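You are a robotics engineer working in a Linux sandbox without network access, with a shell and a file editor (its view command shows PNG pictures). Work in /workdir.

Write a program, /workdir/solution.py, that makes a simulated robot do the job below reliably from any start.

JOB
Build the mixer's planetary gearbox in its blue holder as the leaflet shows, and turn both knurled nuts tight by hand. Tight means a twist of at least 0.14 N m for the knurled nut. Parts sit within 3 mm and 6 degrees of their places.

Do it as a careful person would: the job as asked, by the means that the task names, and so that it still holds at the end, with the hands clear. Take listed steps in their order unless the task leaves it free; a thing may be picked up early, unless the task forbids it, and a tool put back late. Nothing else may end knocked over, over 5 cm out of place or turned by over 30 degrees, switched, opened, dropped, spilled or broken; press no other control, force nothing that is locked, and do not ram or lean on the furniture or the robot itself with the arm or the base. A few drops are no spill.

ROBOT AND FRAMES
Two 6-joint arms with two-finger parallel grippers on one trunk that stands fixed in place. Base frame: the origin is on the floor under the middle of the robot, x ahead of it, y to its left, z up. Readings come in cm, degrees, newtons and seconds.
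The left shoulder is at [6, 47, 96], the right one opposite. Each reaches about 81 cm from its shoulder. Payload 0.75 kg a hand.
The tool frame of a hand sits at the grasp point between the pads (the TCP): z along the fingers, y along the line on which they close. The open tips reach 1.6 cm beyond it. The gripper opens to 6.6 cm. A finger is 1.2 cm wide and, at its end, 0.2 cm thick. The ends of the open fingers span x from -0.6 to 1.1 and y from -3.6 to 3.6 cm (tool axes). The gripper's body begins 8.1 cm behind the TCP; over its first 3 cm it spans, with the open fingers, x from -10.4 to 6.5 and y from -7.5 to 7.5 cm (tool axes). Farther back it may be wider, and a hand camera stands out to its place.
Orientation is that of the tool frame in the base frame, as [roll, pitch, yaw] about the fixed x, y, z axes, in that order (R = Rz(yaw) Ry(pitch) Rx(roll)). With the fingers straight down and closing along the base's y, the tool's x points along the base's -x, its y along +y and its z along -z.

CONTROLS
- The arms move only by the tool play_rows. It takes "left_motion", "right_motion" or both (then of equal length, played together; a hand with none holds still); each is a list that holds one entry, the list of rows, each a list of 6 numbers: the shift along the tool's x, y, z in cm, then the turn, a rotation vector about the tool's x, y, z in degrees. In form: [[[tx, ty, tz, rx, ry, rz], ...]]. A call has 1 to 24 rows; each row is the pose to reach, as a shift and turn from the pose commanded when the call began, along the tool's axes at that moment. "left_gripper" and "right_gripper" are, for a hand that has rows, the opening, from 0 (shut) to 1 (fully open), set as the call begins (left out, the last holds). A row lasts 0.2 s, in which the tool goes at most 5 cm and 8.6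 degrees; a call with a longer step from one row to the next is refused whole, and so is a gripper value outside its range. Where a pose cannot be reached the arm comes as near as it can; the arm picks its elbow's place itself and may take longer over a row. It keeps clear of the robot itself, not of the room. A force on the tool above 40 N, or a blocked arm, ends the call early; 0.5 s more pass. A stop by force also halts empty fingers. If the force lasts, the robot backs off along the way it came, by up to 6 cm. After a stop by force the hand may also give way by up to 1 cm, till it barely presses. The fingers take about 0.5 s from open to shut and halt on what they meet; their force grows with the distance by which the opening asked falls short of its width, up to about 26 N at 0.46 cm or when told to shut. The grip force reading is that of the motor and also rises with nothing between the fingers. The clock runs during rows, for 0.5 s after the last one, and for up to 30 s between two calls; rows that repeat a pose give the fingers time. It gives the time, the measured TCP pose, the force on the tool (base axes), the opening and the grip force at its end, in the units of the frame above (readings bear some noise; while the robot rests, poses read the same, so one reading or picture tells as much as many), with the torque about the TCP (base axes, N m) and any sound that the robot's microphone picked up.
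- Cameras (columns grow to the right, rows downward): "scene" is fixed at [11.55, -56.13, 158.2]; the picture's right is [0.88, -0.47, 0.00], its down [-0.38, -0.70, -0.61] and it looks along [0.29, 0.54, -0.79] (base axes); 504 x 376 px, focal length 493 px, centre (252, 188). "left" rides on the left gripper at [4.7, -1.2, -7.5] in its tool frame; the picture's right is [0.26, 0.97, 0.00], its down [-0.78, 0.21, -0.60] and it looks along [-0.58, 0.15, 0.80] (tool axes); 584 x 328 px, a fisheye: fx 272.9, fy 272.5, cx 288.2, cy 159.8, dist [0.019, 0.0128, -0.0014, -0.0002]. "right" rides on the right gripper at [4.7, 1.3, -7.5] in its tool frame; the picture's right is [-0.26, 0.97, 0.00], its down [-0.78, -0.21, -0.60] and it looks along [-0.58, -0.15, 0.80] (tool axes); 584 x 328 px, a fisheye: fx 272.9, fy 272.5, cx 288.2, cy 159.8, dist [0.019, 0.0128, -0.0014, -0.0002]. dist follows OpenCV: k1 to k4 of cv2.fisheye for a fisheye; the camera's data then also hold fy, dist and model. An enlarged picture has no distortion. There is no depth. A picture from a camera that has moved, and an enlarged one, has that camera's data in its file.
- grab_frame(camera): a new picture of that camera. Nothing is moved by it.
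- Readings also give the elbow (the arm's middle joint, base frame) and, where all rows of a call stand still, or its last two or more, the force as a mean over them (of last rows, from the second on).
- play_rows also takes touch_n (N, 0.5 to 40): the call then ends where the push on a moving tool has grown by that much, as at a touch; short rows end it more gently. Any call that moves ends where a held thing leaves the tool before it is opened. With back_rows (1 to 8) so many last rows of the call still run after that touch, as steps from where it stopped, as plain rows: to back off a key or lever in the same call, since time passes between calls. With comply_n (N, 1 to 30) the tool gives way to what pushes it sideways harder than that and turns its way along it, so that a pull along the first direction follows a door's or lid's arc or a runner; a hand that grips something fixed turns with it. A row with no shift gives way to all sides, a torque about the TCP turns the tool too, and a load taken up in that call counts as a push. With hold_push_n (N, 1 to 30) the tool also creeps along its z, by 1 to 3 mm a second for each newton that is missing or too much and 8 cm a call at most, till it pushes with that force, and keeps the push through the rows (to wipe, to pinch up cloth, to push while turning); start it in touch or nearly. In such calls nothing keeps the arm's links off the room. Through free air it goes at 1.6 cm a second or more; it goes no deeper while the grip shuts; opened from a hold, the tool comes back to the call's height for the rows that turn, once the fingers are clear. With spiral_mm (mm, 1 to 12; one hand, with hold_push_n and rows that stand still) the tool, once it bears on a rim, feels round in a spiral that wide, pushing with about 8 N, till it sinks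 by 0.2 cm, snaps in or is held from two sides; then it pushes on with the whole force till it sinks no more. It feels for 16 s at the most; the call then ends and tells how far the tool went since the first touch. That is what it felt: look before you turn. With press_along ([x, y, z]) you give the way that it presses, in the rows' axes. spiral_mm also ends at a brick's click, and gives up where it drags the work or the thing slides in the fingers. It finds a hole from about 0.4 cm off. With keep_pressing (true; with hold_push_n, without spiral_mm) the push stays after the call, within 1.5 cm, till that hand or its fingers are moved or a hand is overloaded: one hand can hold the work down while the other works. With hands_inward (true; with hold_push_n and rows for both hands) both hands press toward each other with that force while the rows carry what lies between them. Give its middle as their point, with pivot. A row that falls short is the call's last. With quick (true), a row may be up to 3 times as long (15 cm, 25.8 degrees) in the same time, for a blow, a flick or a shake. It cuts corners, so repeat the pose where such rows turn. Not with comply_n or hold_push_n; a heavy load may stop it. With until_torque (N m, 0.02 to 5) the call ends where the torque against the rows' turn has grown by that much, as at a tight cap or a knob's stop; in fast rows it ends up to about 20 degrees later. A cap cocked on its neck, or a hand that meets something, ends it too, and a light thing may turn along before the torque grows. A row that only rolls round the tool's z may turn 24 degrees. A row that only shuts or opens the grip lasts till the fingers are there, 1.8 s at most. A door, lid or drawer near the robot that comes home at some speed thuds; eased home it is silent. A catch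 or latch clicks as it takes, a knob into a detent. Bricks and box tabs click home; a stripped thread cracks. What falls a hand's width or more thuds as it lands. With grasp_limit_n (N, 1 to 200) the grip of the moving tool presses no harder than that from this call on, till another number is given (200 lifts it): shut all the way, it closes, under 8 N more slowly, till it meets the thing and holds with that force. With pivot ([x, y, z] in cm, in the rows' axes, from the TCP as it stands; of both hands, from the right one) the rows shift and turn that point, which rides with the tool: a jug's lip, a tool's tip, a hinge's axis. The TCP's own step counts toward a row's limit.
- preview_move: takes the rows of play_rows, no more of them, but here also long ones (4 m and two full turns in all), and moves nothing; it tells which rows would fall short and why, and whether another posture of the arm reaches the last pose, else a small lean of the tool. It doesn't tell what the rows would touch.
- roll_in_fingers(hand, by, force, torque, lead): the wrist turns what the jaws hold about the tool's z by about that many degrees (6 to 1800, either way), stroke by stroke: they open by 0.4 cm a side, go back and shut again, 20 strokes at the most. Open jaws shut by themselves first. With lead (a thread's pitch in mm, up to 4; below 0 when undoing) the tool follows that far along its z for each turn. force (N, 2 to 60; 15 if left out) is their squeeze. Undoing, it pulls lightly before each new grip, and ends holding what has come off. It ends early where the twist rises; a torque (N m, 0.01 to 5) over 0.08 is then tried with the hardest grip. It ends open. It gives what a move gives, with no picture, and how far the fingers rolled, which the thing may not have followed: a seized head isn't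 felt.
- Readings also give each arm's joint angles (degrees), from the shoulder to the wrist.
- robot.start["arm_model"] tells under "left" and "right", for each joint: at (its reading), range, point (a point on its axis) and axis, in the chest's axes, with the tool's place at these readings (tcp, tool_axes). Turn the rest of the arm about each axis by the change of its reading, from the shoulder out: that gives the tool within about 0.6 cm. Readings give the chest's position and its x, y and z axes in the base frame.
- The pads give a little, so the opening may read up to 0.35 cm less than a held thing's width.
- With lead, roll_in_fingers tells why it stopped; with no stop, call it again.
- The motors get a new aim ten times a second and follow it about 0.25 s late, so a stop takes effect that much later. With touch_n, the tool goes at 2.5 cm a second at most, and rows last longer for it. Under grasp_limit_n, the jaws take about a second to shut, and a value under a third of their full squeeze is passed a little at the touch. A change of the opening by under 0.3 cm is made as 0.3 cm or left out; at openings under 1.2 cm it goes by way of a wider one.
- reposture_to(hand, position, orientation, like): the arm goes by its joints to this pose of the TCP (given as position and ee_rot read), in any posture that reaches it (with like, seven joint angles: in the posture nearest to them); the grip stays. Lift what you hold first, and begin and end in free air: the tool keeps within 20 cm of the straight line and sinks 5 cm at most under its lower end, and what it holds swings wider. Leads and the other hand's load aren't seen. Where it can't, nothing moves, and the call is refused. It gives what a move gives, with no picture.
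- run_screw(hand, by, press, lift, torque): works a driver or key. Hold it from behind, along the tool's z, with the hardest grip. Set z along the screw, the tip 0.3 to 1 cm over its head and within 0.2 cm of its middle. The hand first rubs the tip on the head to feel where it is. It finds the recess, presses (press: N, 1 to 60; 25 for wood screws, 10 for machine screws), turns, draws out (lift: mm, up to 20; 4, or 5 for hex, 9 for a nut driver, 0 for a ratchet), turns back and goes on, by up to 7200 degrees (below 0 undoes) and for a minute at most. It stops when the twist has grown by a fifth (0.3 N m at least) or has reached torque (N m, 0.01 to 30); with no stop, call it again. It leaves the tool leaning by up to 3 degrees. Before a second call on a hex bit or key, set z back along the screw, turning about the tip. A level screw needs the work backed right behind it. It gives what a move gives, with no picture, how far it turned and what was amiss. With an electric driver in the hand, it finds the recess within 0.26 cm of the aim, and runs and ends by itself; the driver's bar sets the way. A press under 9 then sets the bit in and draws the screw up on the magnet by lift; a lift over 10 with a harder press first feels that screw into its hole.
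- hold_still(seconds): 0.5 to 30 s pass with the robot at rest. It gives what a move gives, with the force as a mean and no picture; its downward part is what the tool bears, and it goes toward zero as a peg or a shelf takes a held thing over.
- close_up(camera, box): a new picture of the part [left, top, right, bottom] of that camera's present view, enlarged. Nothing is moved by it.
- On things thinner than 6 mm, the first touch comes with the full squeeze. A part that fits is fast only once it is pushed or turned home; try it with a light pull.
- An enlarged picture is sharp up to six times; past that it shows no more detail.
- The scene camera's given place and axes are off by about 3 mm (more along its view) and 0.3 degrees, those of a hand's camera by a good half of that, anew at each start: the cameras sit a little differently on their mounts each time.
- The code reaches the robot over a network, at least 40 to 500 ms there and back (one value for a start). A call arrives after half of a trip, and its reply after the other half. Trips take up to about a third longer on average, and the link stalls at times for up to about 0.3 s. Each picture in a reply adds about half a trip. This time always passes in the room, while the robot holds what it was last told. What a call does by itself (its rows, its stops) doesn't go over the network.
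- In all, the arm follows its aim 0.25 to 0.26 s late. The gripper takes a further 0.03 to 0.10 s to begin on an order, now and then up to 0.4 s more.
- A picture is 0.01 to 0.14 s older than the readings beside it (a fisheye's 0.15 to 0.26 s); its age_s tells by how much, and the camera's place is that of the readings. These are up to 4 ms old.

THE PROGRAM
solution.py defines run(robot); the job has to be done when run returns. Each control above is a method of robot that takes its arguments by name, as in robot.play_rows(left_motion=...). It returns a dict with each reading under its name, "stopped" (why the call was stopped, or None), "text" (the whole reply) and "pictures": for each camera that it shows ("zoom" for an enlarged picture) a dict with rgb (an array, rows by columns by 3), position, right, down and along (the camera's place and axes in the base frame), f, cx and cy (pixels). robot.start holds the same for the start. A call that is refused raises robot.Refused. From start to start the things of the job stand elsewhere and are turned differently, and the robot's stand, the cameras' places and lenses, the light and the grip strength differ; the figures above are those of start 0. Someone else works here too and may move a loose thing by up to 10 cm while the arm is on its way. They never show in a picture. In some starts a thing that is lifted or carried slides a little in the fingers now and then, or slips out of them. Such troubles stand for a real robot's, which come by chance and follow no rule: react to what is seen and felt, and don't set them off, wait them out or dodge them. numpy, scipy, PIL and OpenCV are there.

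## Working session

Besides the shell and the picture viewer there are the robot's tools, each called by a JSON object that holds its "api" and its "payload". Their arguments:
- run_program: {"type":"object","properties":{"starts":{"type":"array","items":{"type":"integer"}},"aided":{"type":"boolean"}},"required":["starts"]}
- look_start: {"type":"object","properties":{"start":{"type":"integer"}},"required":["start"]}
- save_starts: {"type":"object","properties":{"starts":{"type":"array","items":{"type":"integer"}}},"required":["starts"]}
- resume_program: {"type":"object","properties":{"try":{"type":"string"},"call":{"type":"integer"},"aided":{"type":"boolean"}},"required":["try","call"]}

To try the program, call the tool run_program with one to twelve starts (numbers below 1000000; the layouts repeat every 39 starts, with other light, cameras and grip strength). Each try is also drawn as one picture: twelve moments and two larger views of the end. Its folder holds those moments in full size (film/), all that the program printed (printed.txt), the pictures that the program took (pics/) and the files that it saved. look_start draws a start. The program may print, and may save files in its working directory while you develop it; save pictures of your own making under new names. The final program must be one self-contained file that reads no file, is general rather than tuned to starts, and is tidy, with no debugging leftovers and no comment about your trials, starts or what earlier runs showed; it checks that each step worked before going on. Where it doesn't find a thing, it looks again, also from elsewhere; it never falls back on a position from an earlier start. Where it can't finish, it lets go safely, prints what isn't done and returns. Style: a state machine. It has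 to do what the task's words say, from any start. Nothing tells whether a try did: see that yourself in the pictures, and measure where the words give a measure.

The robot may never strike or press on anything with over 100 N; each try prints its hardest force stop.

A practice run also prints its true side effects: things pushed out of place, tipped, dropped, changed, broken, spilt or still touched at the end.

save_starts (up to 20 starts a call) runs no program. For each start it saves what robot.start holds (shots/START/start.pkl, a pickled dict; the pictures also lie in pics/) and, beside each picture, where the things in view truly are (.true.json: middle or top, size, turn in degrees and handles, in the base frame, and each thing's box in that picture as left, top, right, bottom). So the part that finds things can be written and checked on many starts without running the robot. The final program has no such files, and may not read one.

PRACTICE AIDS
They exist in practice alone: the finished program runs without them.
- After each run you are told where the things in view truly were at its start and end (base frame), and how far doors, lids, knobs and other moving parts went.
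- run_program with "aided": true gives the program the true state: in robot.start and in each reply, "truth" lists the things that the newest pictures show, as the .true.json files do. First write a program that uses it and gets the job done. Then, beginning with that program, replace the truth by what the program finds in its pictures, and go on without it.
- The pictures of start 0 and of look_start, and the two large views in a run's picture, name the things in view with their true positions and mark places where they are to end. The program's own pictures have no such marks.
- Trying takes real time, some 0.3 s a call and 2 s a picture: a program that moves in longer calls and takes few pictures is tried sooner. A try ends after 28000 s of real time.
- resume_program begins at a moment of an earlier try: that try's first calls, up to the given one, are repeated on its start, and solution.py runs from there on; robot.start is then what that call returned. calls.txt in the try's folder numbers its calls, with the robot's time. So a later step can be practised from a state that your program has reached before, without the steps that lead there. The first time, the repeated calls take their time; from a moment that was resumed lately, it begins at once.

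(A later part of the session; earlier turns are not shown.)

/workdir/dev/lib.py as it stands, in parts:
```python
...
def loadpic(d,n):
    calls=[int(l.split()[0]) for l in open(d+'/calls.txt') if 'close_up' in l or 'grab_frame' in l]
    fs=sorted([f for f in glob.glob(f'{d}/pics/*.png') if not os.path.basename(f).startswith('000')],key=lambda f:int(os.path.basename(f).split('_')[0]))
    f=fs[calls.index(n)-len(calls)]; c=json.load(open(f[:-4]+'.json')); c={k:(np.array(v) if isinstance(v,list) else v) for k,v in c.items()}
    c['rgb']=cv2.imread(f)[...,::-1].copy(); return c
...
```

{"api": "run_program", "payload": {"starts": [35,36,37,38,261,200,205,210]}}

```text
start 35: the program ran to its end; ended at 2329 s after 1331 calls; force stops 0; side effects: none; picture: runs/063_start35/film.png
truly, at the start (base frame, cm): gearbox housing middle [36.7, 12.4, 77.8], turned 168.0 degrees; large ball bearing middle [40.2, 0.3, 74.4], turned 176.0 degrees; output carrier middle [56.8, -30.9, 77.0], turned 38.0 degrees; black planet carrier middle [54.5, -18.0, 77.3], turned -91.0 degrees; motor pinion middle [46.0, -14.3, 75.9], turned 78.0 degrees; steel planet gear middle [38.5, -9.0, 74.6], turned 51.0 degrees; steel planet gear middle [38.6, -25.5, 74.6], turned 106.0 degrees; steel planet gear middle [33.0, -14.2, 74.6], turned -176.0 degrees; steel planet gear middle [35.9, -20.2, 74.6], turned -147.0 degrees; bronze planet gear middle [39.8, -4.0, 74.5], turned -80.0 degrees; bronze planet gear middle [42.5, -10.6, 74.5], turned -106.0 degrees; bronze planet gear middle [44.9, -22.2, 74.5], turned -40.0 degrees; tall black ring gear middle [33.2, 26.5, 75.0], turned -16.0 degrees; short bronze ring gear middle [44.3, 28.4, 74.7], turned -137.0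 degrees; gearbox end cover middle [51.9, 12.6, 74.8], turned 83.0 degrees; small ball bearing middle [45.4, 15.5, 74.4], turned 4.0 degrees
truly, at the end (base frame, cm): gearbox housing middle [50.1, 0.5, 80.2], turned 90.0 degrees; motor pinion middle [50.2, 1.2, 83.4], turned -158.0 degrees; bronze planet gear middle [48.8, 1.3, 81.9], turned -79.0 degrees; bronze planet gear middle [51.4, 1.5, 81.9], turned -162.0 degrees; tall black ring gear middle [50.1, 0.6, 80.0], turned 90.0 degrees; short bronze ring gear middle [50.1, 0.6, 81.7], turned 90.0 degrees; gearbox end cover middle [50.2, 1.4, 84.4], turned 87.0 degrees; small ball bearing middle [45.4, 15.5, 74.4], turned 4.0 degrees; knurled nut middle [48.5, -10.6, 74.9], turned 94.0 degrees; knurled nut middle [60.7, -20.2, 74.9], turned -151.0 degrees; orange ring middle [30.6, 48.5, 74.7], turned -90.0 degrees; black end plate middle [38.1, -48.0, 74.6], turned -90.0 degrees; cracked buffer ring middle [41.6, 48.5, 74.7], turned -90.0 degrees; hammer nose barrel middle [41.6, 60.0, 80.4], turned -90.0 degrees; motor cylinder middle [47.1, -47.5, 76.0], turned -90.0 degrees; yellow scrap tray middle [52.1, 48.0, 75.5], turned -90.0 degrees
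pick: the steel planet is not where it was
insert: the gearbox does not look as it should
insert: the gearbox does not look as it should
check: the end cover does not sit in its place
insert: the gearbox does not look as it should
check: the end cover does not sit in its place
The end cover is not to be found.
Not done: end cover, small bearing, knurled nut, knurled nut

start 36: the program ran to its end; ended at 2622 s after 1560 calls; force stops 0; side effects: none; picture: runs/063_start36/film.png
truly, at the start (base frame, cm): gearbox housing middle [40.0, 15.6, 77.8], turned -101.0 degrees; large ball bearing middle [42.4, -23.9, 74.4], turned 1.0 degrees; output carrier middle [55.5, 3.4, 77.0], turned 153.0 degrees; black planet carrier middle [55.6, -19.7, 77.3], turned -89.0 degrees; motor pinion middle [37.5, -6.3, 77.1], turned 70.0 degrees; steel planet gear middle [33.5, -0.1, 74.6], turned 4.0 degrees; steel planet gear middle [37.6, -7.1, 74.6], turned -42.0 degrees; steel planet gear middle [49.3, -19.5, 74.6], turned -91.0 degrees; steel planet gear middle [34.8, -29.0, 74.6], turned 9.0 degrees; bronze planet gear middle [39.8, 3.3, 74.5], turned -63.0 degrees; bronze planet gear middle [42.2, -10.5, 74.5], turned -124.0 degrees; bronze planet gear middle [41.5, -17.6, 74.5], turned -84.0 degrees; tall black ring gear middle [35.3, 26.0, 75.0], turned 82.0 degrees; short bronze ring gear middle [54.0, 14.9, 74.7], turned 107.0 degrees; gearbox end cover middle [59.0, 30.0, 74.8], turned 40.0 degrees; small ball bearing middle [51.7, -32.6, 74.4], turned 37.0 degrees
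truly, at the end (base frame, cm): gearbox housing middle [50.1, 0.6, 80.2], turned 88.0 degrees; large ball bearing middle [50.1, 0.6, 78.5], turned -112.0 degrees; output carrier middle [50.0, 0.5, 77.8], turned 75.0 degrees; black planet carrier middle [50.0, 0.6, 80.9], turned 25.0 degrees; motor pinion middle [50.1, 0.6, 83.3], turned -102.0 degrees; steel planet gear middle [49.7, -0.9, 80.3], turned 52.0 degrees; steel planet gear middle [50.4, 2.0, 80.3], turned -38.0 degrees; steel planet gear middle [51.5, 0.2, 80.3], turned 40.0 degrees; steel planet gear middle [48.6, 0.9, 80.3], turned -138.0 degrees; bronze planet gear middle [49.9, -0.9, 81.9], turned -20.0 degrees; bronze planet gear middle [48.8, 1.4, 81.9], turned 2.0 degrees; bronze planet gear middle [51.4, 1.2, 81.9], turned 58.0 degrees; tall black ring gear middle [50.1, 0.5, 80.0], turned -92.0 degrees; short bronze ring gear middle [50.1, 0.6, 81.7], turned 88.0 degrees; gearbox end cover middle [50.1, 0.6, 83.2], turned -92.0 degrees; small ball bearing middle [50.1, 0.5, 83.7], turned -157.0 degrees
tighten: the nut has shown a twist of only 0.17 N m so far
The gearbox is built and its nuts are tight.

start 37: the program ran to its end; ended at 2305 s after 1311 calls; force stops 0; side effects: none; picture: runs/063_start37/film.png
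truly, at the start (base frame, cm): gearbox housing middle [46.0, 8.2, 77.8], turned -12.0 degrees; large ball bearing middle [29.1, 20.7, 74.4], turned -30.0 degrees; output carrier middle [40.2, -28.1, 77.0], turned -11.0 degrees; black planet carrier middle [49.6, -23.8, 77.3], turned -90.0 degrees; motor pinion middle [36.1, -21.7, 75.9], turned -153.0 degrees; steel planet gear middle [31.5, 1.0, 74.6], turned -18.0 degrees; steel planet gear middle [30.3, -14.2, 74.6], turned -32.0 degrees; steel planet gear middle [35.0, -33.2, 74.6], turned 178.0 degrees; steel planet gear middle [31.3, -33.1, 74.6], turned -117.0 degrees; bronze planet gear middle [36.5, -6.4, 74.5], turned 177.0 degrees; bronze planet gear middle [36.6, -11.2, 74.5], turned -100.0 degrees; bronze planet gear middle [30.4, -20.5, 74.5], turned -54.0 degrees; tall black ring gear middle [35.5, 10.7, 75.0], turned 62.0 degrees; short bronze ring gear middle [43.8, 24.2, 74.7], turned -164.0 degrees; gearbox end cover middle [57.7, 27.3, 74.8], turned -68.0 degrees; small ball bearing middle [42.6, -34.3, 74.4], turned -87.0 degrees
truly, at the end (base frame, cm): gearbox housing middle [45.1, -4.5, 80.2], turned -92.0 degrees; large ball bearing middle [45.1, -4.5, 78.5], turned 77.0 degrees; output carrier middle [45.1, -4.5, 77.8], turned -126.0 degrees; black planet carrier middle [45.1, -4.5, 80.9], turned 100.0 degrees; motor pinion middle [45.1, -4.4, 83.3], turned 44.0 degrees; steel planet gear middle [44.2, -5.7, 80.3], turned -1.0 degrees; steel planet gear middle [43.9, -3.6, 80.3], turned 154.0 degrees; steel planet gear middle [45.9, -3.3, 80.3], turned 63.0 degrees; steel planet gear middle [46.2, -5.4, 80.3], turned 126.0 degrees; bronze planet gear middle [44.8, -3.0, 81.9],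 turned -18.0 degrees; bronze planet gear middle [43.9, -5.5, 81.9], turned -11.0 degrees; bronze planet gear middle [46.5, -5.0, 81.9], turned 144.0 degrees; tall black ring gear middle [45.1, -4.5, 80.0], turned -93.0 degrees; short bronze ring gear middle [45.1, -4.5, 81.7], turned 87.0 degrees; gearbox end cover middle [45.1, -4.5, 83.2], turned -93.0 degrees; small ball bearing middle [45.1, -4.5, 83.7], turned 95.0 degrees
pick: the bronze planet is not where it was
The gearbox is built and its nuts are tight.

start 38: the program ran to its end; ended at 3568 s after 1626 calls; force stops 1, the hardest at 40 N; side effects: none; picture: runs/063_start38/film.png
truly, at the start (base frame, cm): gearbox housing middle [51.1, 2.3, 77.8], turned -89.0 degrees; large ball bearing middle [31.8, 4.9, 74.4], turned 2.0 degrees; output carrier middle [42.0, -26.7, 77.0], turned 77.0 degrees; black planet carrier middle [48.7, -13.8, 77.3], turned -91.0 degrees; motor pinion middle [36.4, -29.4, 75.9], turned 21.0 degrees; steel planet gear middle [27.8, -0.4, 74.6], turned 157.0 degrees; steel planet gear middle [30.5, -10.2, 74.6], turned -104.0 degrees; steel planet gear middle [31.6, -15.4, 74.6], turned -99.0 degrees; steel planet gear middle [30.8, -25.1, 74.6], turned 138.0 degrees; bronze planet gear middle [33.2, -1.7, 74.5], turned 34.0 degrees; bronze planet gear middle [36.4, -6.5, 74.5], turned -75.0 degrees; bronze planet gear middle [38.8, -1.5, 74.5], turned -81.0 degrees; tall black ring gear middle [29.2, 28.4, 75.0], turned 153.0 degrees; short bronze ring gear middle [47.0, 28.6, 74.7], turned 90.0 degrees; gearbox end cover middle [47.6, 19.5, 74.8], turned 12.0 degrees; small ball bearing middle [37.3, 16.2, 74.4], turned 123.0 degrees
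truly, at the end (base frame, cm): gearbox housing middle [45.1, 5.5, 80.2], turned -92.0 degrees; black planet carrier middle [45.1, 5.6, 80.9], turned 36.0 degrees; motor pinion middle [45.1, 5.5, 83.3], turned -124.0 degrees; bronze planet gear middle [45.2, 4.1, 81.9], turned 69.0 degrees; bronze planet gear middle [43.7, 6.2, 81.9], turned -16.0 degrees; bronze planet gear middle [46.3, 6.4, 81.9], turned -159.0 degrees; tall black ring gear middle [45.1, 5.5, 80.0], turned -92.0 degrees; short bronze ring gear middle [45.1, 5.5, 81.7], turned 88.0 degrees; gearbox end cover middle [45.1, 5.5, 83.2], turned -92.0 degrees; small ball bearing middle [45.1, 5.5, 83.7], turned 173.0 degrees; knurled nut middle [45.2, 8.9, 84.2], turned -101.0 degrees; knurled nut middle [45.0, 2.1, 84.2], turned 173.0 degrees; black end plate middle [33.1, -43.0, 74.6], turned -90.0 degrees; orange ring middle [25.6, 53.5, 74.7], turned -90.0 degrees; cracked buffer ring middle [36.6, 53.5, 74.7], turned -90.0 degrees; motor cylinder middle [42.1, -42.5, 76.0], turned -90.0 degrees
pick: stopped in row 8 (left hand): the held thing left the tool; the commanded pose is now the measured one
check: stopped in row 8 (right hand): the force on the tool passed its limit at 40 N (the readings are from after the stop); the commanded pose is now the measured one
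pick: the short bronze ring gear is not where it was
pick: stopped in row 7 (left hand): the held thing left the tool; the commanded pose is now the measured one
The gearbox is built and its nuts are tight.

start 261: the program ran to its end; ended at 2446 s after 1500 calls; force stops 0; side effects: none; picture: runs/063_start261/film.png
truly, at the start (base frame, cm): gearbox housing middle [50.6, 10.6, 77.8], turned -168.0 degrees; large ball bearing middle [36.1, -0.1, 74.4], turned -59.0 degrees; output carrier middle [44.5, -20.8, 77.0], turned -91.0 degrees; black planet carrier middle [54.8, -20.6, 77.3], turned -90.0 degrees; motor pinion middle [38.3, -30.9, 75.9], turned -111.0 degrees; steel planet gear middle [37.4, -21.1, 74.6], turned -83.0 degrees; steel planet gear middle [34.8, -16.1, 74.6], turned -71.0 degrees; steel planet gear middle [32.7, -21.3, 74.6], turned -131.0 degrees; steel planet gear middle [37.7, -29.7, 74.6], turned 62.0 degrees; bronze planet gear middle [41.9, 2.6, 74.5], turned 144.0 degrees; bronze planet gear middle [45.2, -12.9, 74.5], turned -55.0 degrees; bronze planet gear middle [37.6, -12.4, 74.5], turned -94.0 degrees; tall black ring gear middle [36.5, 19.2, 75.0], turned -99.0 degrees; short bronze ring gear middle [49.4, 26.9, 74.7], turned -73.0 degrees; gearbox end cover middle [60.8, 28.8, 74.8], turned 123.0 degrees; small ball bearing middle [55.4, -4.6, 74.4], turned 33.0 degrees
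truly, at the end (base frame, cm): gearbox housing middle [50.1, 0.4, 80.2], turned 88.0 degrees; black planet carrier middle [50.1, 0.4, 80.9], turned 32.0 degrees; motor pinion middle [50.1, 0.5, 83.3], turned 97.0 degrees; bronze planet gear middle [51.3, 1.2, 81.9], turned -170.0 degrees; bronze planet gear middle [48.8, 1.2, 81.9], turned 70.0 degrees; bronze planet gear middle [50.1, -1.0, 81.9], turned 157.0 degrees; tall black ring gear middle [50.1, 0.5, 80.0], turned 88.0 degrees; short bronze ring gear middle [50.1, 0.5, 81.7], turned 88.0 degrees; gearbox end cover middle [50.1, 0.5, 83.2], turned 88.0 degrees; small ball bearing middle [50.1, 0.5, 83.7], turned -27.0 degrees; knurled nut middle [50.2, 3.8, 84.2], turned -137.0 degrees; knurled nut middle [50.0, -2.9, 84.2], turned 96.0 degrees; orange ring middle [30.6, 48.5, 74.7], turned -90.0 degrees; black end plate middle [38.1, -48.0, 74.6], turned -90.0 degrees; cracked buffer ring middle [41.6, 48.5, 74.7], turned -90.0 degrees; hammer nose barrel middle [41.6, 60.0, 80.4], turned -90.0 degrees
pick: stopped in row 7 (left hand): the held thing left the tool; the commanded pose is now the measured one
tighten: the nut has shown a twist of only 0.15 N m so far
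The gearbox is built and its nuts are tight.

start 200: the program ran to its end; ended at 2748 s after 1644 calls; force stops 0; side effects: none; picture: runs/063_start200/film.png
truly, at the start (base frame, cm): gearbox housing middle [31.9, 18.1, 77.8], turned 27.0 degrees; large ball bearing middle [36.6, 3.5, 74.4], turned 107.0 degrees; output carrier middle [45.5, -3.8, 77.6], turned 40.0 degrees; black planet carrier middle [49.4, -19.1, 77.3], turned -92.0 degrees; motor pinion middle [30.6, -12.4, 75.9], turned 76.0 degrees; steel planet gear middle [39.2, -16.5, 74.6], turned -114.0 degrees; steel planet gear middle [33.9, -22.1, 74.6], turned 5.0 degrees; steel planet gear middle [26.8, -17.9, 74.6], turned 8.0 degrees; steel planet gear middle [28.6, -24.3, 74.6], turned 60.0 degrees; bronze planet gear middle [32.0, 1.3, 74.5], turned 12.0 degrees; bronze planet gear middle [39.4, -11.2, 74.5], turned -102.0 degrees; bronze planet gear middle [34.5, -15.7, 74.5], turned -39.0 degrees; tall black ring gear middle [36.1, 31.6, 75.0], turned -62.0 degrees; short bronze ring gear middle [46.2, 14.8, 74.7], turned 83.0 degrees; gearbox end cover middle [55.7, 27.5, 74.8], turned -5.0 degrees; small ball bearing middle [29.9, -31.9, 74.4], turned -80.0 degrees
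truly, at the end (base frame, cm): gearbox housing middle [45.1, 0.5, 80.2], turned 88.0 degrees; large ball bearing middle [45.1, 0.6, 78.5], turned 110.0 degrees; output carrier middle [45.1, 0.6, 77.8], turned -138.0 degrees; black planet carrier middle [45.1, 0.5, 80.9], turned 100.0 degrees; motor pinion middle [45.1, 0.5, 83.3], turned -33.0 degrees; steel planet gear middle [44.1, 1.6, 80.3], turned -99.0 degrees; bronze planet gear middle [46.4, 0.0, 81.9], turned -7.0 degrees; tall black ring gear middle [45.1, 0.5, 80.0], turned 87.0 degrees; short bronze ring gear middle [45.1, 0.5, 81.7], turned 87.0 degrees; gearbox end cover middle [45.1, 0.5, 83.2], turned -93.0 degrees; small ball bearing middle [45.1, 0.5, 83.7], turned 162.0 degrees; knurled nut middle [45.2, 3.9, 84.2], turned 134.0 degrees; knurled nut middle [45.0, -2.8, 84.2], turned -25.0 degrees; black end plate middle [33.1, -48.0, 74.6], turned -90.0 degrees; motor cylinder middle [42.1, -47.5, 76.0], turned -90.0 degrees; yellow scrap tray middle [47.1, 48.0, 75.5], turned -90.0 degrees
tighten: the nut has shown a twist of only 0.16 N m so far
The gearbox is built and its nuts are tight.

start 205: the program ran to its end; ended at 2789 s after 1352 calls; force stops 1, the hardest at 40 N; side effects: none; picture: runs/063_start205/film.png
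truly, at the start (base frame, cm): gearbox housing middle [39.7, 8.2, 77.8], turned -90.0 degrees; large ball bearing middle [40.6, -2.3, 74.4], turned 86.0 degrees; output carrier middle [55.5, 10.6, 77.0], turned 0.0 degrees; black planet carrier middle [60.5, -21.9, 77.3], turned -87.0 degrees; motor pinion middle [44.3, -6.1, 75.9], turned -168.0 degrees; steel planet gear middle [40.1, -11.5, 74.6], turned 136.0 degrees; steel planet gear middle [38.5, -16.7, 74.6], turned 98.0 degrees; steel planet gear middle [40.4, -31.5, 74.6], turned -113.0 degrees; steel planet gear middle [43.5, -38.2, 74.6], turned 154.0 degrees; bronze planet gear middle [48.4, -9.2, 74.5], turned -159.0 degrees; bronze planet gear middle [53.8, -19.2, 74.5], turned -86.0 degrees; bronze planet gear middle [55.1, -26.2, 74.5], turned -93.0 degrees; tall black ring gear middle [41.5, 21.1, 75.0], turned 33.0 degrees; short bronze ring gear middle [52.2, 23.8, 74.7], turned -74.0 degrees; gearbox end cover middle [69.8, 23.6, 74.8], turned -119.0 degrees; small ball bearing middle [45.3, -15.9, 74.4], turned 37.0 degrees
truly, at the end (base frame, cm): gearbox housing middle [55.1, -4.5, 80.2], turned -92.0 degrees; output carrier middle [55.0, -4.5, 77.8], turned 12.0 degrees; black planet carrier middle [55.1, -4.5, 80.9], turned 0.0 degrees; motor pinion middle [44.3, -6.1, 75.9], turned -168.0 degrees; steel planet gear middle [56.5, -4.2, 80.3], turned 1.0 degrees; steel planet gear middle [54.7, -3.1, 80.3], turned -8.0 degrees; bronze planet gear middle [54.3, -5.8, 81.9], turned -163.0 degrees; bronze planet gear middle [45.0, 0.1, 74.5], turned 160.0 degrees; bronze planet gear middle [56.5, -4.5, 81.9], turned 25.0 degrees; tall black ring gear middle [45.3, -1.4, 75.0], turned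 64.0 degrees; short bronze ring gear middle [52.2, 23.8, 74.7], turned -74.0 degrees; gearbox end cover middle [69.8, 23.6, 74.8], turned -119.0 degrees; small ball bearing middle [45.3, -15.9, 74.4], turned 37.0 degrees; knurled nut middle [54.6, -13.7, 74.9], turned 106.0 degrees; knurled nut middle [58.9, -35.8, 74.9], turned -15.0 degrees; orange ring middle [35.6, 43.5, 74.7], turned -90.0 degrees
insert: out of reach
pick: the arm does not get to its place
pick: the arm does not get to its place
pick: stopped in row 2 (right hand): the force on the tool passed its limit at 40 N (the readings are from after the stop); the commanded pose is now the measured one
pick: the arm does not get to its place
pick: the arm does not get to its place
pick: the arm does not get to its place
pick: the arm does not get to its place
pick: the arm does not get to its place
pick: the bronze planet is not in the fingers as it should be
set_down: the bronze planet is not where it was
Not done: bronze planet, short bronze ring gear, motor pinion, end cover, small bearing, knurled nut, knurled nut

start 210: the program ran to its end; ended at 3982 s after 1968 calls; force stops 0; side effects: none; picture: runs/063_start210/film.png
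truly, at the start (base frame, cm): gearbox housing middle [49.0, 19.1, 77.8], turned 140.0 degrees; large ball bearing middle [33.8, 15.5, 74.4], turned -175.0 degrees; output carrier middle [47.1, -31.3, 77.0], turned 35.0 degrees; black planet carrier middle [55.9, -14.0, 77.3], turned -93.0 degrees; motor pinion middle [46.6, 3.7, 76.5], turned -158.0 degrees; steel planet gear middle [36.6, -6.0, 74.6], turned -165.0 degrees; steel planet gear middle [41.4, -19.8, 74.6], turned 116.0 degrees; steel planet gear middle [39.2, -14.2, 74.6], turned 24.0 degrees; steel planet gear middle [34.0, -9.8, 74.6], turned -31.0 degrees; bronze planet gear middle [38.5, 5.1, 74.5], turned -108.0 degrees; bronze planet gear middle [45.0, -2.9, 74.5], turned 110.0 degrees; bronze planet gear middle [43.2, -12.8, 74.5], turned 38.0 degrees; tall black ring gear middle [36.6, 34.6, 75.0], turned -104.0 degrees; short bronze ring gear middle [45.5, 32.8, 74.7], turned -86.0 degrees; gearbox end cover middle [59.7, 33.1, 74.8], turned -86.0 degrees; small ball bearing middle [33.9, -1.0, 74.4], turned 124.0 degrees
truly, at the end (base frame, cm): gearbox housing middle [50.1, 5.5, 80.2], turned -92.0 degrees; output carrier middle [50.1, 5.6, 77.8], turned 20.0 degrees; black planet carrier middle [50.1, 5.6, 80.9], turned -3.0 degrees; motor pinion middle [50.1, 5.5, 83.3], turned 157.0 degrees; steel planet gear middle [51.5, 6.1, 80.3], turned -157.0 degrees; steel planet gear middle [48.7, 5.1, 80.3], turned -162.0 degrees; steel planet gear middle [50.6, 4.2, 80.3], turned 169.0 degrees; steel planet gear middle [49.6, 7.0, 80.3], turned -58.0 degrees; bronze planet gear middle [49.3, 4.3, 81.9], turned -78.0 degrees; bronze planet gear middle [51.6, 5.5, 81.9], turned 142.0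 degrees; bronze planet gear middle [49.4, 6.9, 81.9], turned 129.0 degrees; tall black ring gear middle [50.1, 5.5, 80.0], turned -93.0 degrees; short bronze ring gear middle [50.1, 5.5, 81.7], turned 87.0 degrees; gearbox end cover middle [50.1, 5.5, 83.2], turned -93.0 degrees; small ball bearing middle [50.1, 5.5, 83.7], turned -167.0 degrees; knurled nut middle [50.0, 2.1, 84.2], turned 122.0 degrees
pick: the fingers did not shut on the output carrier
pick: stopped in row 5 (left hand): the held thing left the tool; the commanded pose is now the measured one
tighten: the nut has shown a twist of only 0.15 N m so far
tighten: the nut has shown a twist of only 0.15 N m so far
The gearbox is built and its nuts are tight.
```

View /workdir/runs/063_start35/film.png

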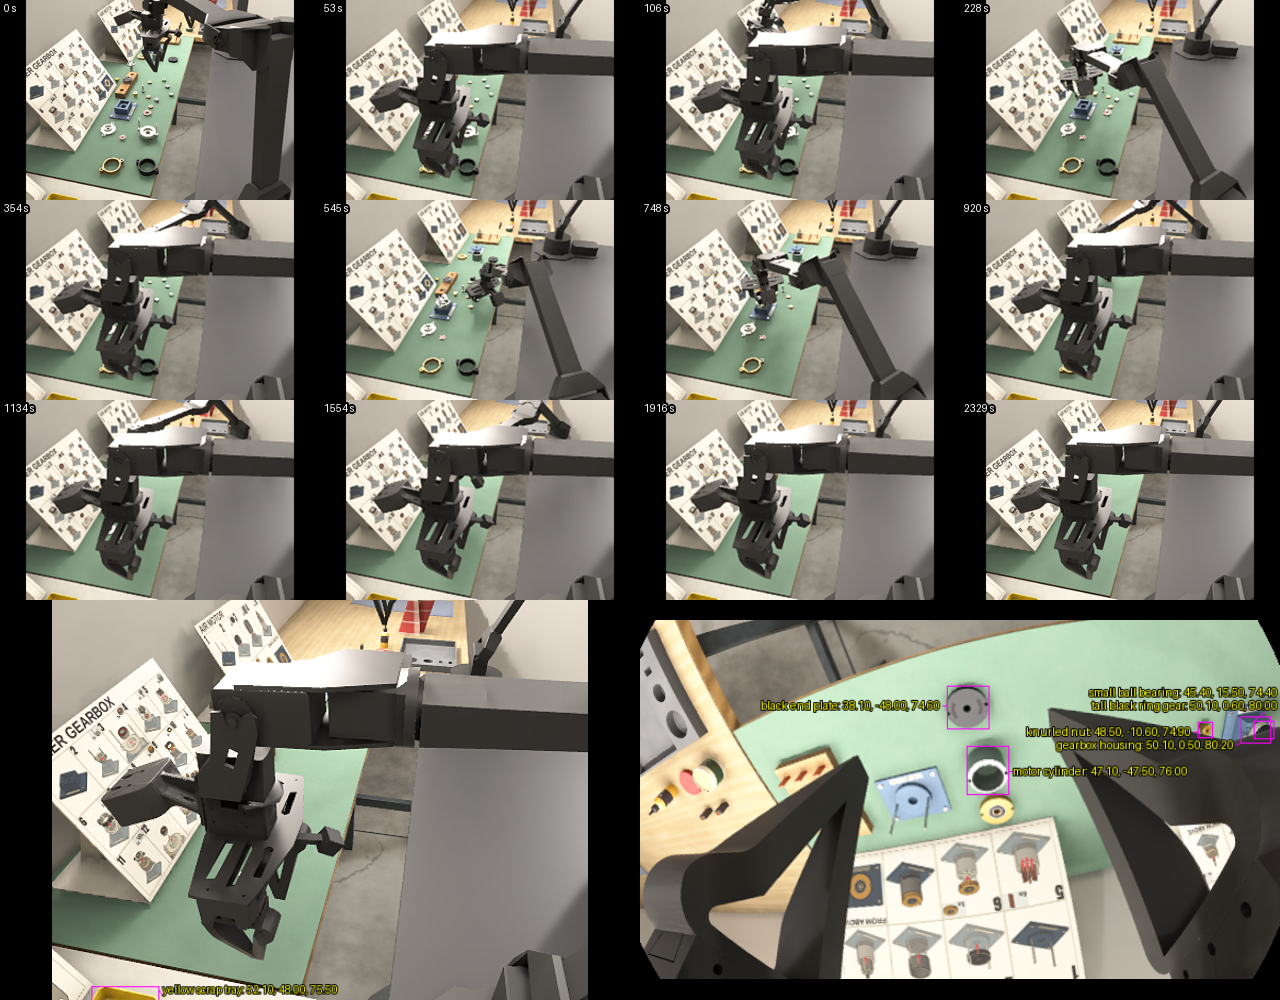

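```bash
cd /workdir; ls runs/063_start35/ runs/063_start35/pics | head -20; ls runs/063_start35/pics | wc -l; ls runs/063_start35/pics | tail -130 | tr '\n' ' '; sed -n 394,498p src/h_job.py
```

```text
runs/063_start35/:
calls.txt
film
film.png
pics
printed.txt
solution.py

runs/063_start35/pics:
000_left.json
000_left.png
000_right.json
000_right.png
000_scene.json
000_scene.png
001_scene.json
001_scene.png
002_zoom.json
002_zoom.png
007_zoom.json
754
552_zoom.json 552_zoom.png 569_zoom.json 569_zoom.png 575_zoom.json 575_zoom.png 580_zoom.json 580_zoom.png 583_zoom.json 583_zoom.png 591_zoom.json 591_zoom.png 593_zoom.json 593_zoom.png 604_zoom.json 604_zoom.png 612_zoom.json 612_zoom.png 617_zoom.json 617_zoom.png 621_zoom.json 621_zoom.png 624_zoom.json 624_zoom.png 640_zoom.json 640_zoom.png 643_zoom.json 643_zoom.png 649_zoom.json 649_zoom.png 665_zoom.json 665_zoom.png 670_zoom.json 670_zoom.png 676_zoom.json 676_zoom.png 679_zoom.json 679_zoom.png 688_zoom.json 688_zoom.png 690_zoom.json 690_zoom.png 695_zoom.json 695_zoom.png 702_zoom.json 702_zoom.png 707_zoom.json 707_zoom.png 709_zoom.json 709_zoom.png 712_zoom.json 712_zoom.png 724_zoom.json 724_zoom.png 728_zoom.json 728_zoom.png 742_zoom.json 742_zoom.png 762_zoom.json 762_zoom.png 767_zoom.json 767_zoom.png 771_zoom.json 771_zoom.png 774_zoom.json 774_zoom.png 784_zoom.json 784_zoom.png 788_zoom.json 788_zoom.png 792_zoom.json 792_zoom.png 805_zoom.json 805_zoom.png 810_zoom.json 810_zoom.png 814_zoom.json 814_zoom.png 817_zoom.json 817_zoom.png 827_zoom.json 827_zoom.png 829_zoom.json 829_zoom.png 838_zoom.json 838_zoom.png 857_zoom.json 857_zoom.png 861_zoom.json 861_zoom.png 864_zoom.json 864_zoom.png 875_zoom.json 875_zoom.png 877_zoom.json 877_zoom.png 884_zoom.json 884_zoom.png 903_zoom.json 903_zoom.png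 906_zoom.json 906_zoom.png 909_zoom.json 909_zoom.png 921_zoom.json 921_zoom.png 926_zoom.json 926_zoom.png 933_zoom.json 933_zoom.png 954_zoom.json 954_zoom.png 959_zoom.json 959_zoom.png 961_zoom.json 961_zoom.png 964_zoom.json 964_zoom.png 967_zoom.json 967_zoom.png 971_zoom.json 971_zoom.png 974_zoom.json 974_zoom.png 984_zoom.json 984_zoom.png 986_zoom.json 986_zoom.png 994_zoom.json 994_zoom.png         turned = 180 * round(turned / 180) if kind.eared else turned
        return shifted(goal, UP * height) @ pose(yaw=turned) @ inverse(self.grip)

    def lower(self):
        """Feed the held part down. Where it is held up at the entry, feel round under a light push."""
        arm, step = self.arm, self.step
        free, touches, held_at, height = [arm.force[2]], 0, np.inf, np.inf
        trace = []
        for count in range(80):
            guided = height < step.entry - 0.35  # then it is the gripped end that has to be steered
            point = carry(self.grip, UP * step.kind.grip * guided)
            miss = arm.miss(self.carrying_to(self.seat, step.release), point)
            height, aside = step.release - miss[2], length(miss[:2])
            push, inside = arm.force[2] - np.median(free), height < step.entry - 0.5
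            trace.append("%.2f/%.2f/%.0f" % (height - step.entry, aside, push))
            if height < held_at - 0.25:
                touches, held_at = 0, height
            nearly = -miss[2] < np.clip((step.entry - step.release) / 3, 0.13, 0.25)
            if miss[2] > -0.06 or touches > (2 if nearly else 8 if inside else 26):
                break
            if push > (4.5 if inside and not nearly else 2.5) and height < step.entry + 0.3:
                touches += 1
                if touches > 3 and not inside:
                    miss[:2] += heading(55.0 * touches)[:2] * min(0.2, 0.02 + 0.012 * touches)
                miss[2] = np.clip((push - (7 if inside else 5)) / 25, -0.08, 0.15)
            elif height > step.entry - 0.15 and not nearly:
                centred = aside < 0.08 + count / 300
                miss[2] = -np.clip(height - step.entry - 0.1, 0.2 if centred else 0.02, 0.3)
            else:
                miss[2] = max(miss[2] - 0.05, -0.4)
                miss[:2] *= max(0, 1 - 0.05 / aside)
            if height > step.entry + 0.15:
                free.append(arm.force[2])
            arm.approach(miss, point, 0.55 if guided else 0.8)
        note("down", *trace, "left", height - step.release)
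        if push > 2.5:
            arm.relax()
        if height < step.entry - 0.35 and step.kind in (BLACK_CARRIER, BRONZE_PLANET):
            self.centre_carrier()

    def centre_carrier(self):
        """The black carrier floats between the planets, and the next ring only goes over it while it
        is on the axis. Bring it there by the part in the fingers."""
        floating, foot = self.built[8:], self.grip[:3, 3]
        if floating:
            move(floating, pose((self.built[0].frame - floating[0].frame)[:3, 3] * (1, 1, 0)))
        aside = self.arm.miss(self.carrying_to(self.seat, 0), foot)[:3] * (1, 1, 0)
        note("centre", aside)
        self.arm.settle(shifted(self.arm.tool, aside), foot, 0.06)

    def sight_stud(self):
        """A held nut hides its stud: draw it aside to see how the gearbox has turned."""
        over = self.carrying_to(self.seat, self.step.entry + 1.2)
        way = unit(over[:3, 0] * (1, 1, 0))
        self.arm.slide(shifted(over, -3 * way * np.sign(way[0])), 0.4)
        self.sight_gearbox(self.step.entry)
        self.arm.slide(over, 0.4)

    def insert(self):
        arm, step, kind, entry = self.arm, self.step, self.step.kind, self.step.entry

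        def target(height):
            return self.carrying_to(self.seat, height)

        def watch(search=0.0):
            self.check_grip(self.sight_gearbox(entry, search))
            miss = arm.miss(target(0), self.grip[:3, 3])
            note("seen", miss, "over entry", -miss[2] - entry)
            return -miss[2], length(miss[:2]), length(miss[3:5])

        def home(height, aside, tilt, tried):
            if kind is NUT:
                return height < entry + 0.03 and aside < 0.095 + 0.45 * (entry - height)
            if kind.eared and tilt > 6:  # on one stud only
                return False
            return (height < step.release + (0.3 if aside < 0.07 else 0.15)
                    or height < entry - (2 if tried < 2 else 0.35))

        self.go(arm, target(max(entry + 1.5, BENCH + 10.5 - self.seat[2, 3] - kind.grip)))
        height = watch(1.0)[0]
        if height > entry + 1.7:
            arm.glide(arm.line(arm.tool, target(height)) + arm.line(target(height), target(entry + 1.2)), 0.4)
        for tried in range(4):
            arm.settle(target(entry + 0.6), self.grip[:3, 3], 0.12)
            watch()
            self.lower()
            if home(*watch(), tried):
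                self.let_go(target(self.rest[2, 3] - self.seat[2, 3]) @ self.grip)
                return State.CHECK
            show_truth(kind)
            arm.slide(target(entry + 0.9), 0.2)
            if kind is NUT:
                self.sight_stud()
        raise Trouble(f"the {kind.name} does not go in")

    def let_go(self, resting):
        """Open as far as there is room, and rise."""
        arm, thing, kind = self.arm, self.plan.thing, self.plan.thing.kind
        points = self.world.obstacles(resting[:3, 3] + UP * kind.grip, thing)
        widths = [width for width in np.linspace(open_for(kind), kind.width + 0.5, 4)
                  if self.world.clearance(shifted(arm.tool, UP * 0.2), width, points) > 0.1]
        thing.frame, self.grip = resting, None
        arm.grip(max(widths, default=kind.width + 0.5))
        arm.rise(max(3, max(kind.heights(resting)[1] + 3, BENCH + 12) - arm.tool[2, 3]), 0.4)
        arm.grip(FULL_OPENING)
```

```bash
cd /workdir; cat > /tmp/mont.py <<'P'
import sys,glob,os,cv2,numpy as np
d,a,b,out=sys.argv[1],int(sys.argv[2]),int(sys.argv[3]),sys.argv[4]
fs=sorted((int(os.path.basename(f).split('_')[0]),f) for f in glob.glob(d+'/pics/*.png'))
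fs=[x for x in fs if a<=x[0]<=b][:int(sys.argv[5]) if len(sys.argv)>5 else 48]
S=230; ims=[]
for n,f in fs:
    im=cv2.imread(f); k=S/max(im.shape[:2]); im=cv2.resize(im,None,fx=k,fy=k,interpolation=cv2.INTER_AREA)
    t=np.zeros((S,S,3),np.uint8); t[:im.shape[0],:im.shape[1]]=im[:S,:S]; cv2.putText(t,str(n),(3,16),0,.6,(0,255,255),2); ims.append(t)
while len(ims)%8: ims.append(np.zeros((S,S,3),np.uint8))
cv2.imwrite(out,np.vstack([np.hstack(ims[i:i+8]) for i in range(0,len(ims),8)]))
P
python3 /tmp/mont.py runs/063_start35 827 1130 /tmp/m35.png; ls runs/063_start205/pics | grep png | sed 's/_.*//' | sort -n | tr '\n' ' ' | tail -c 900; python3 /tmp/mont.py runs/063_start205 740 1130 /tmp/m205.png
```

```text
 999 1000 1001 1002 1004 1005 1006 1007 1009 1010 1011 1016 1017 1018 1021 1022 1024 1025 1026 1028 1029 1030 1034 1035 1037 1038 1039 1040 1042 1043 1045 1046 1047 1048 1049 1050 1051 1053 1056 1059 1089 1090 1091 1092 1094 1095 1096 1098 1099 1100 1101 1104 1105 1106 1107 1108 1109 1110 1112 1113 1114 1116 1117 1118 1123 1124 1125 1127 1128 1130 1131 1132 1133 1135 1136 1137 1138 1142 1143 1146 1147 1148 1149 1151 1152 1153 1155 1156 1157 1158 1159 1160 1161 1162 1164 1167 1207 1208 1209 1210 1212 1213 1214 1216 1217 1218 1219 1220 1222 1223 1224 1225 1226 1227 1229 1230 1231 1232 1233 1235 1236 1237 1242 1243 1244 1246 1247 1249 1250 1251 1253 1254 1256 1257 1258 1262 1263 1264 1266 1267 1268 1269 1271 1272 1273 1275 1276 1277 1278 1279 1280 1282 1284 1285 1286 1289 1293 1323 1324 1325 1326 1328 1329 1330 1332 1333 1334 1335 1336 1337 1341 1344 1376 1377 1378 1380 1383 1396 1402 1420 
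```

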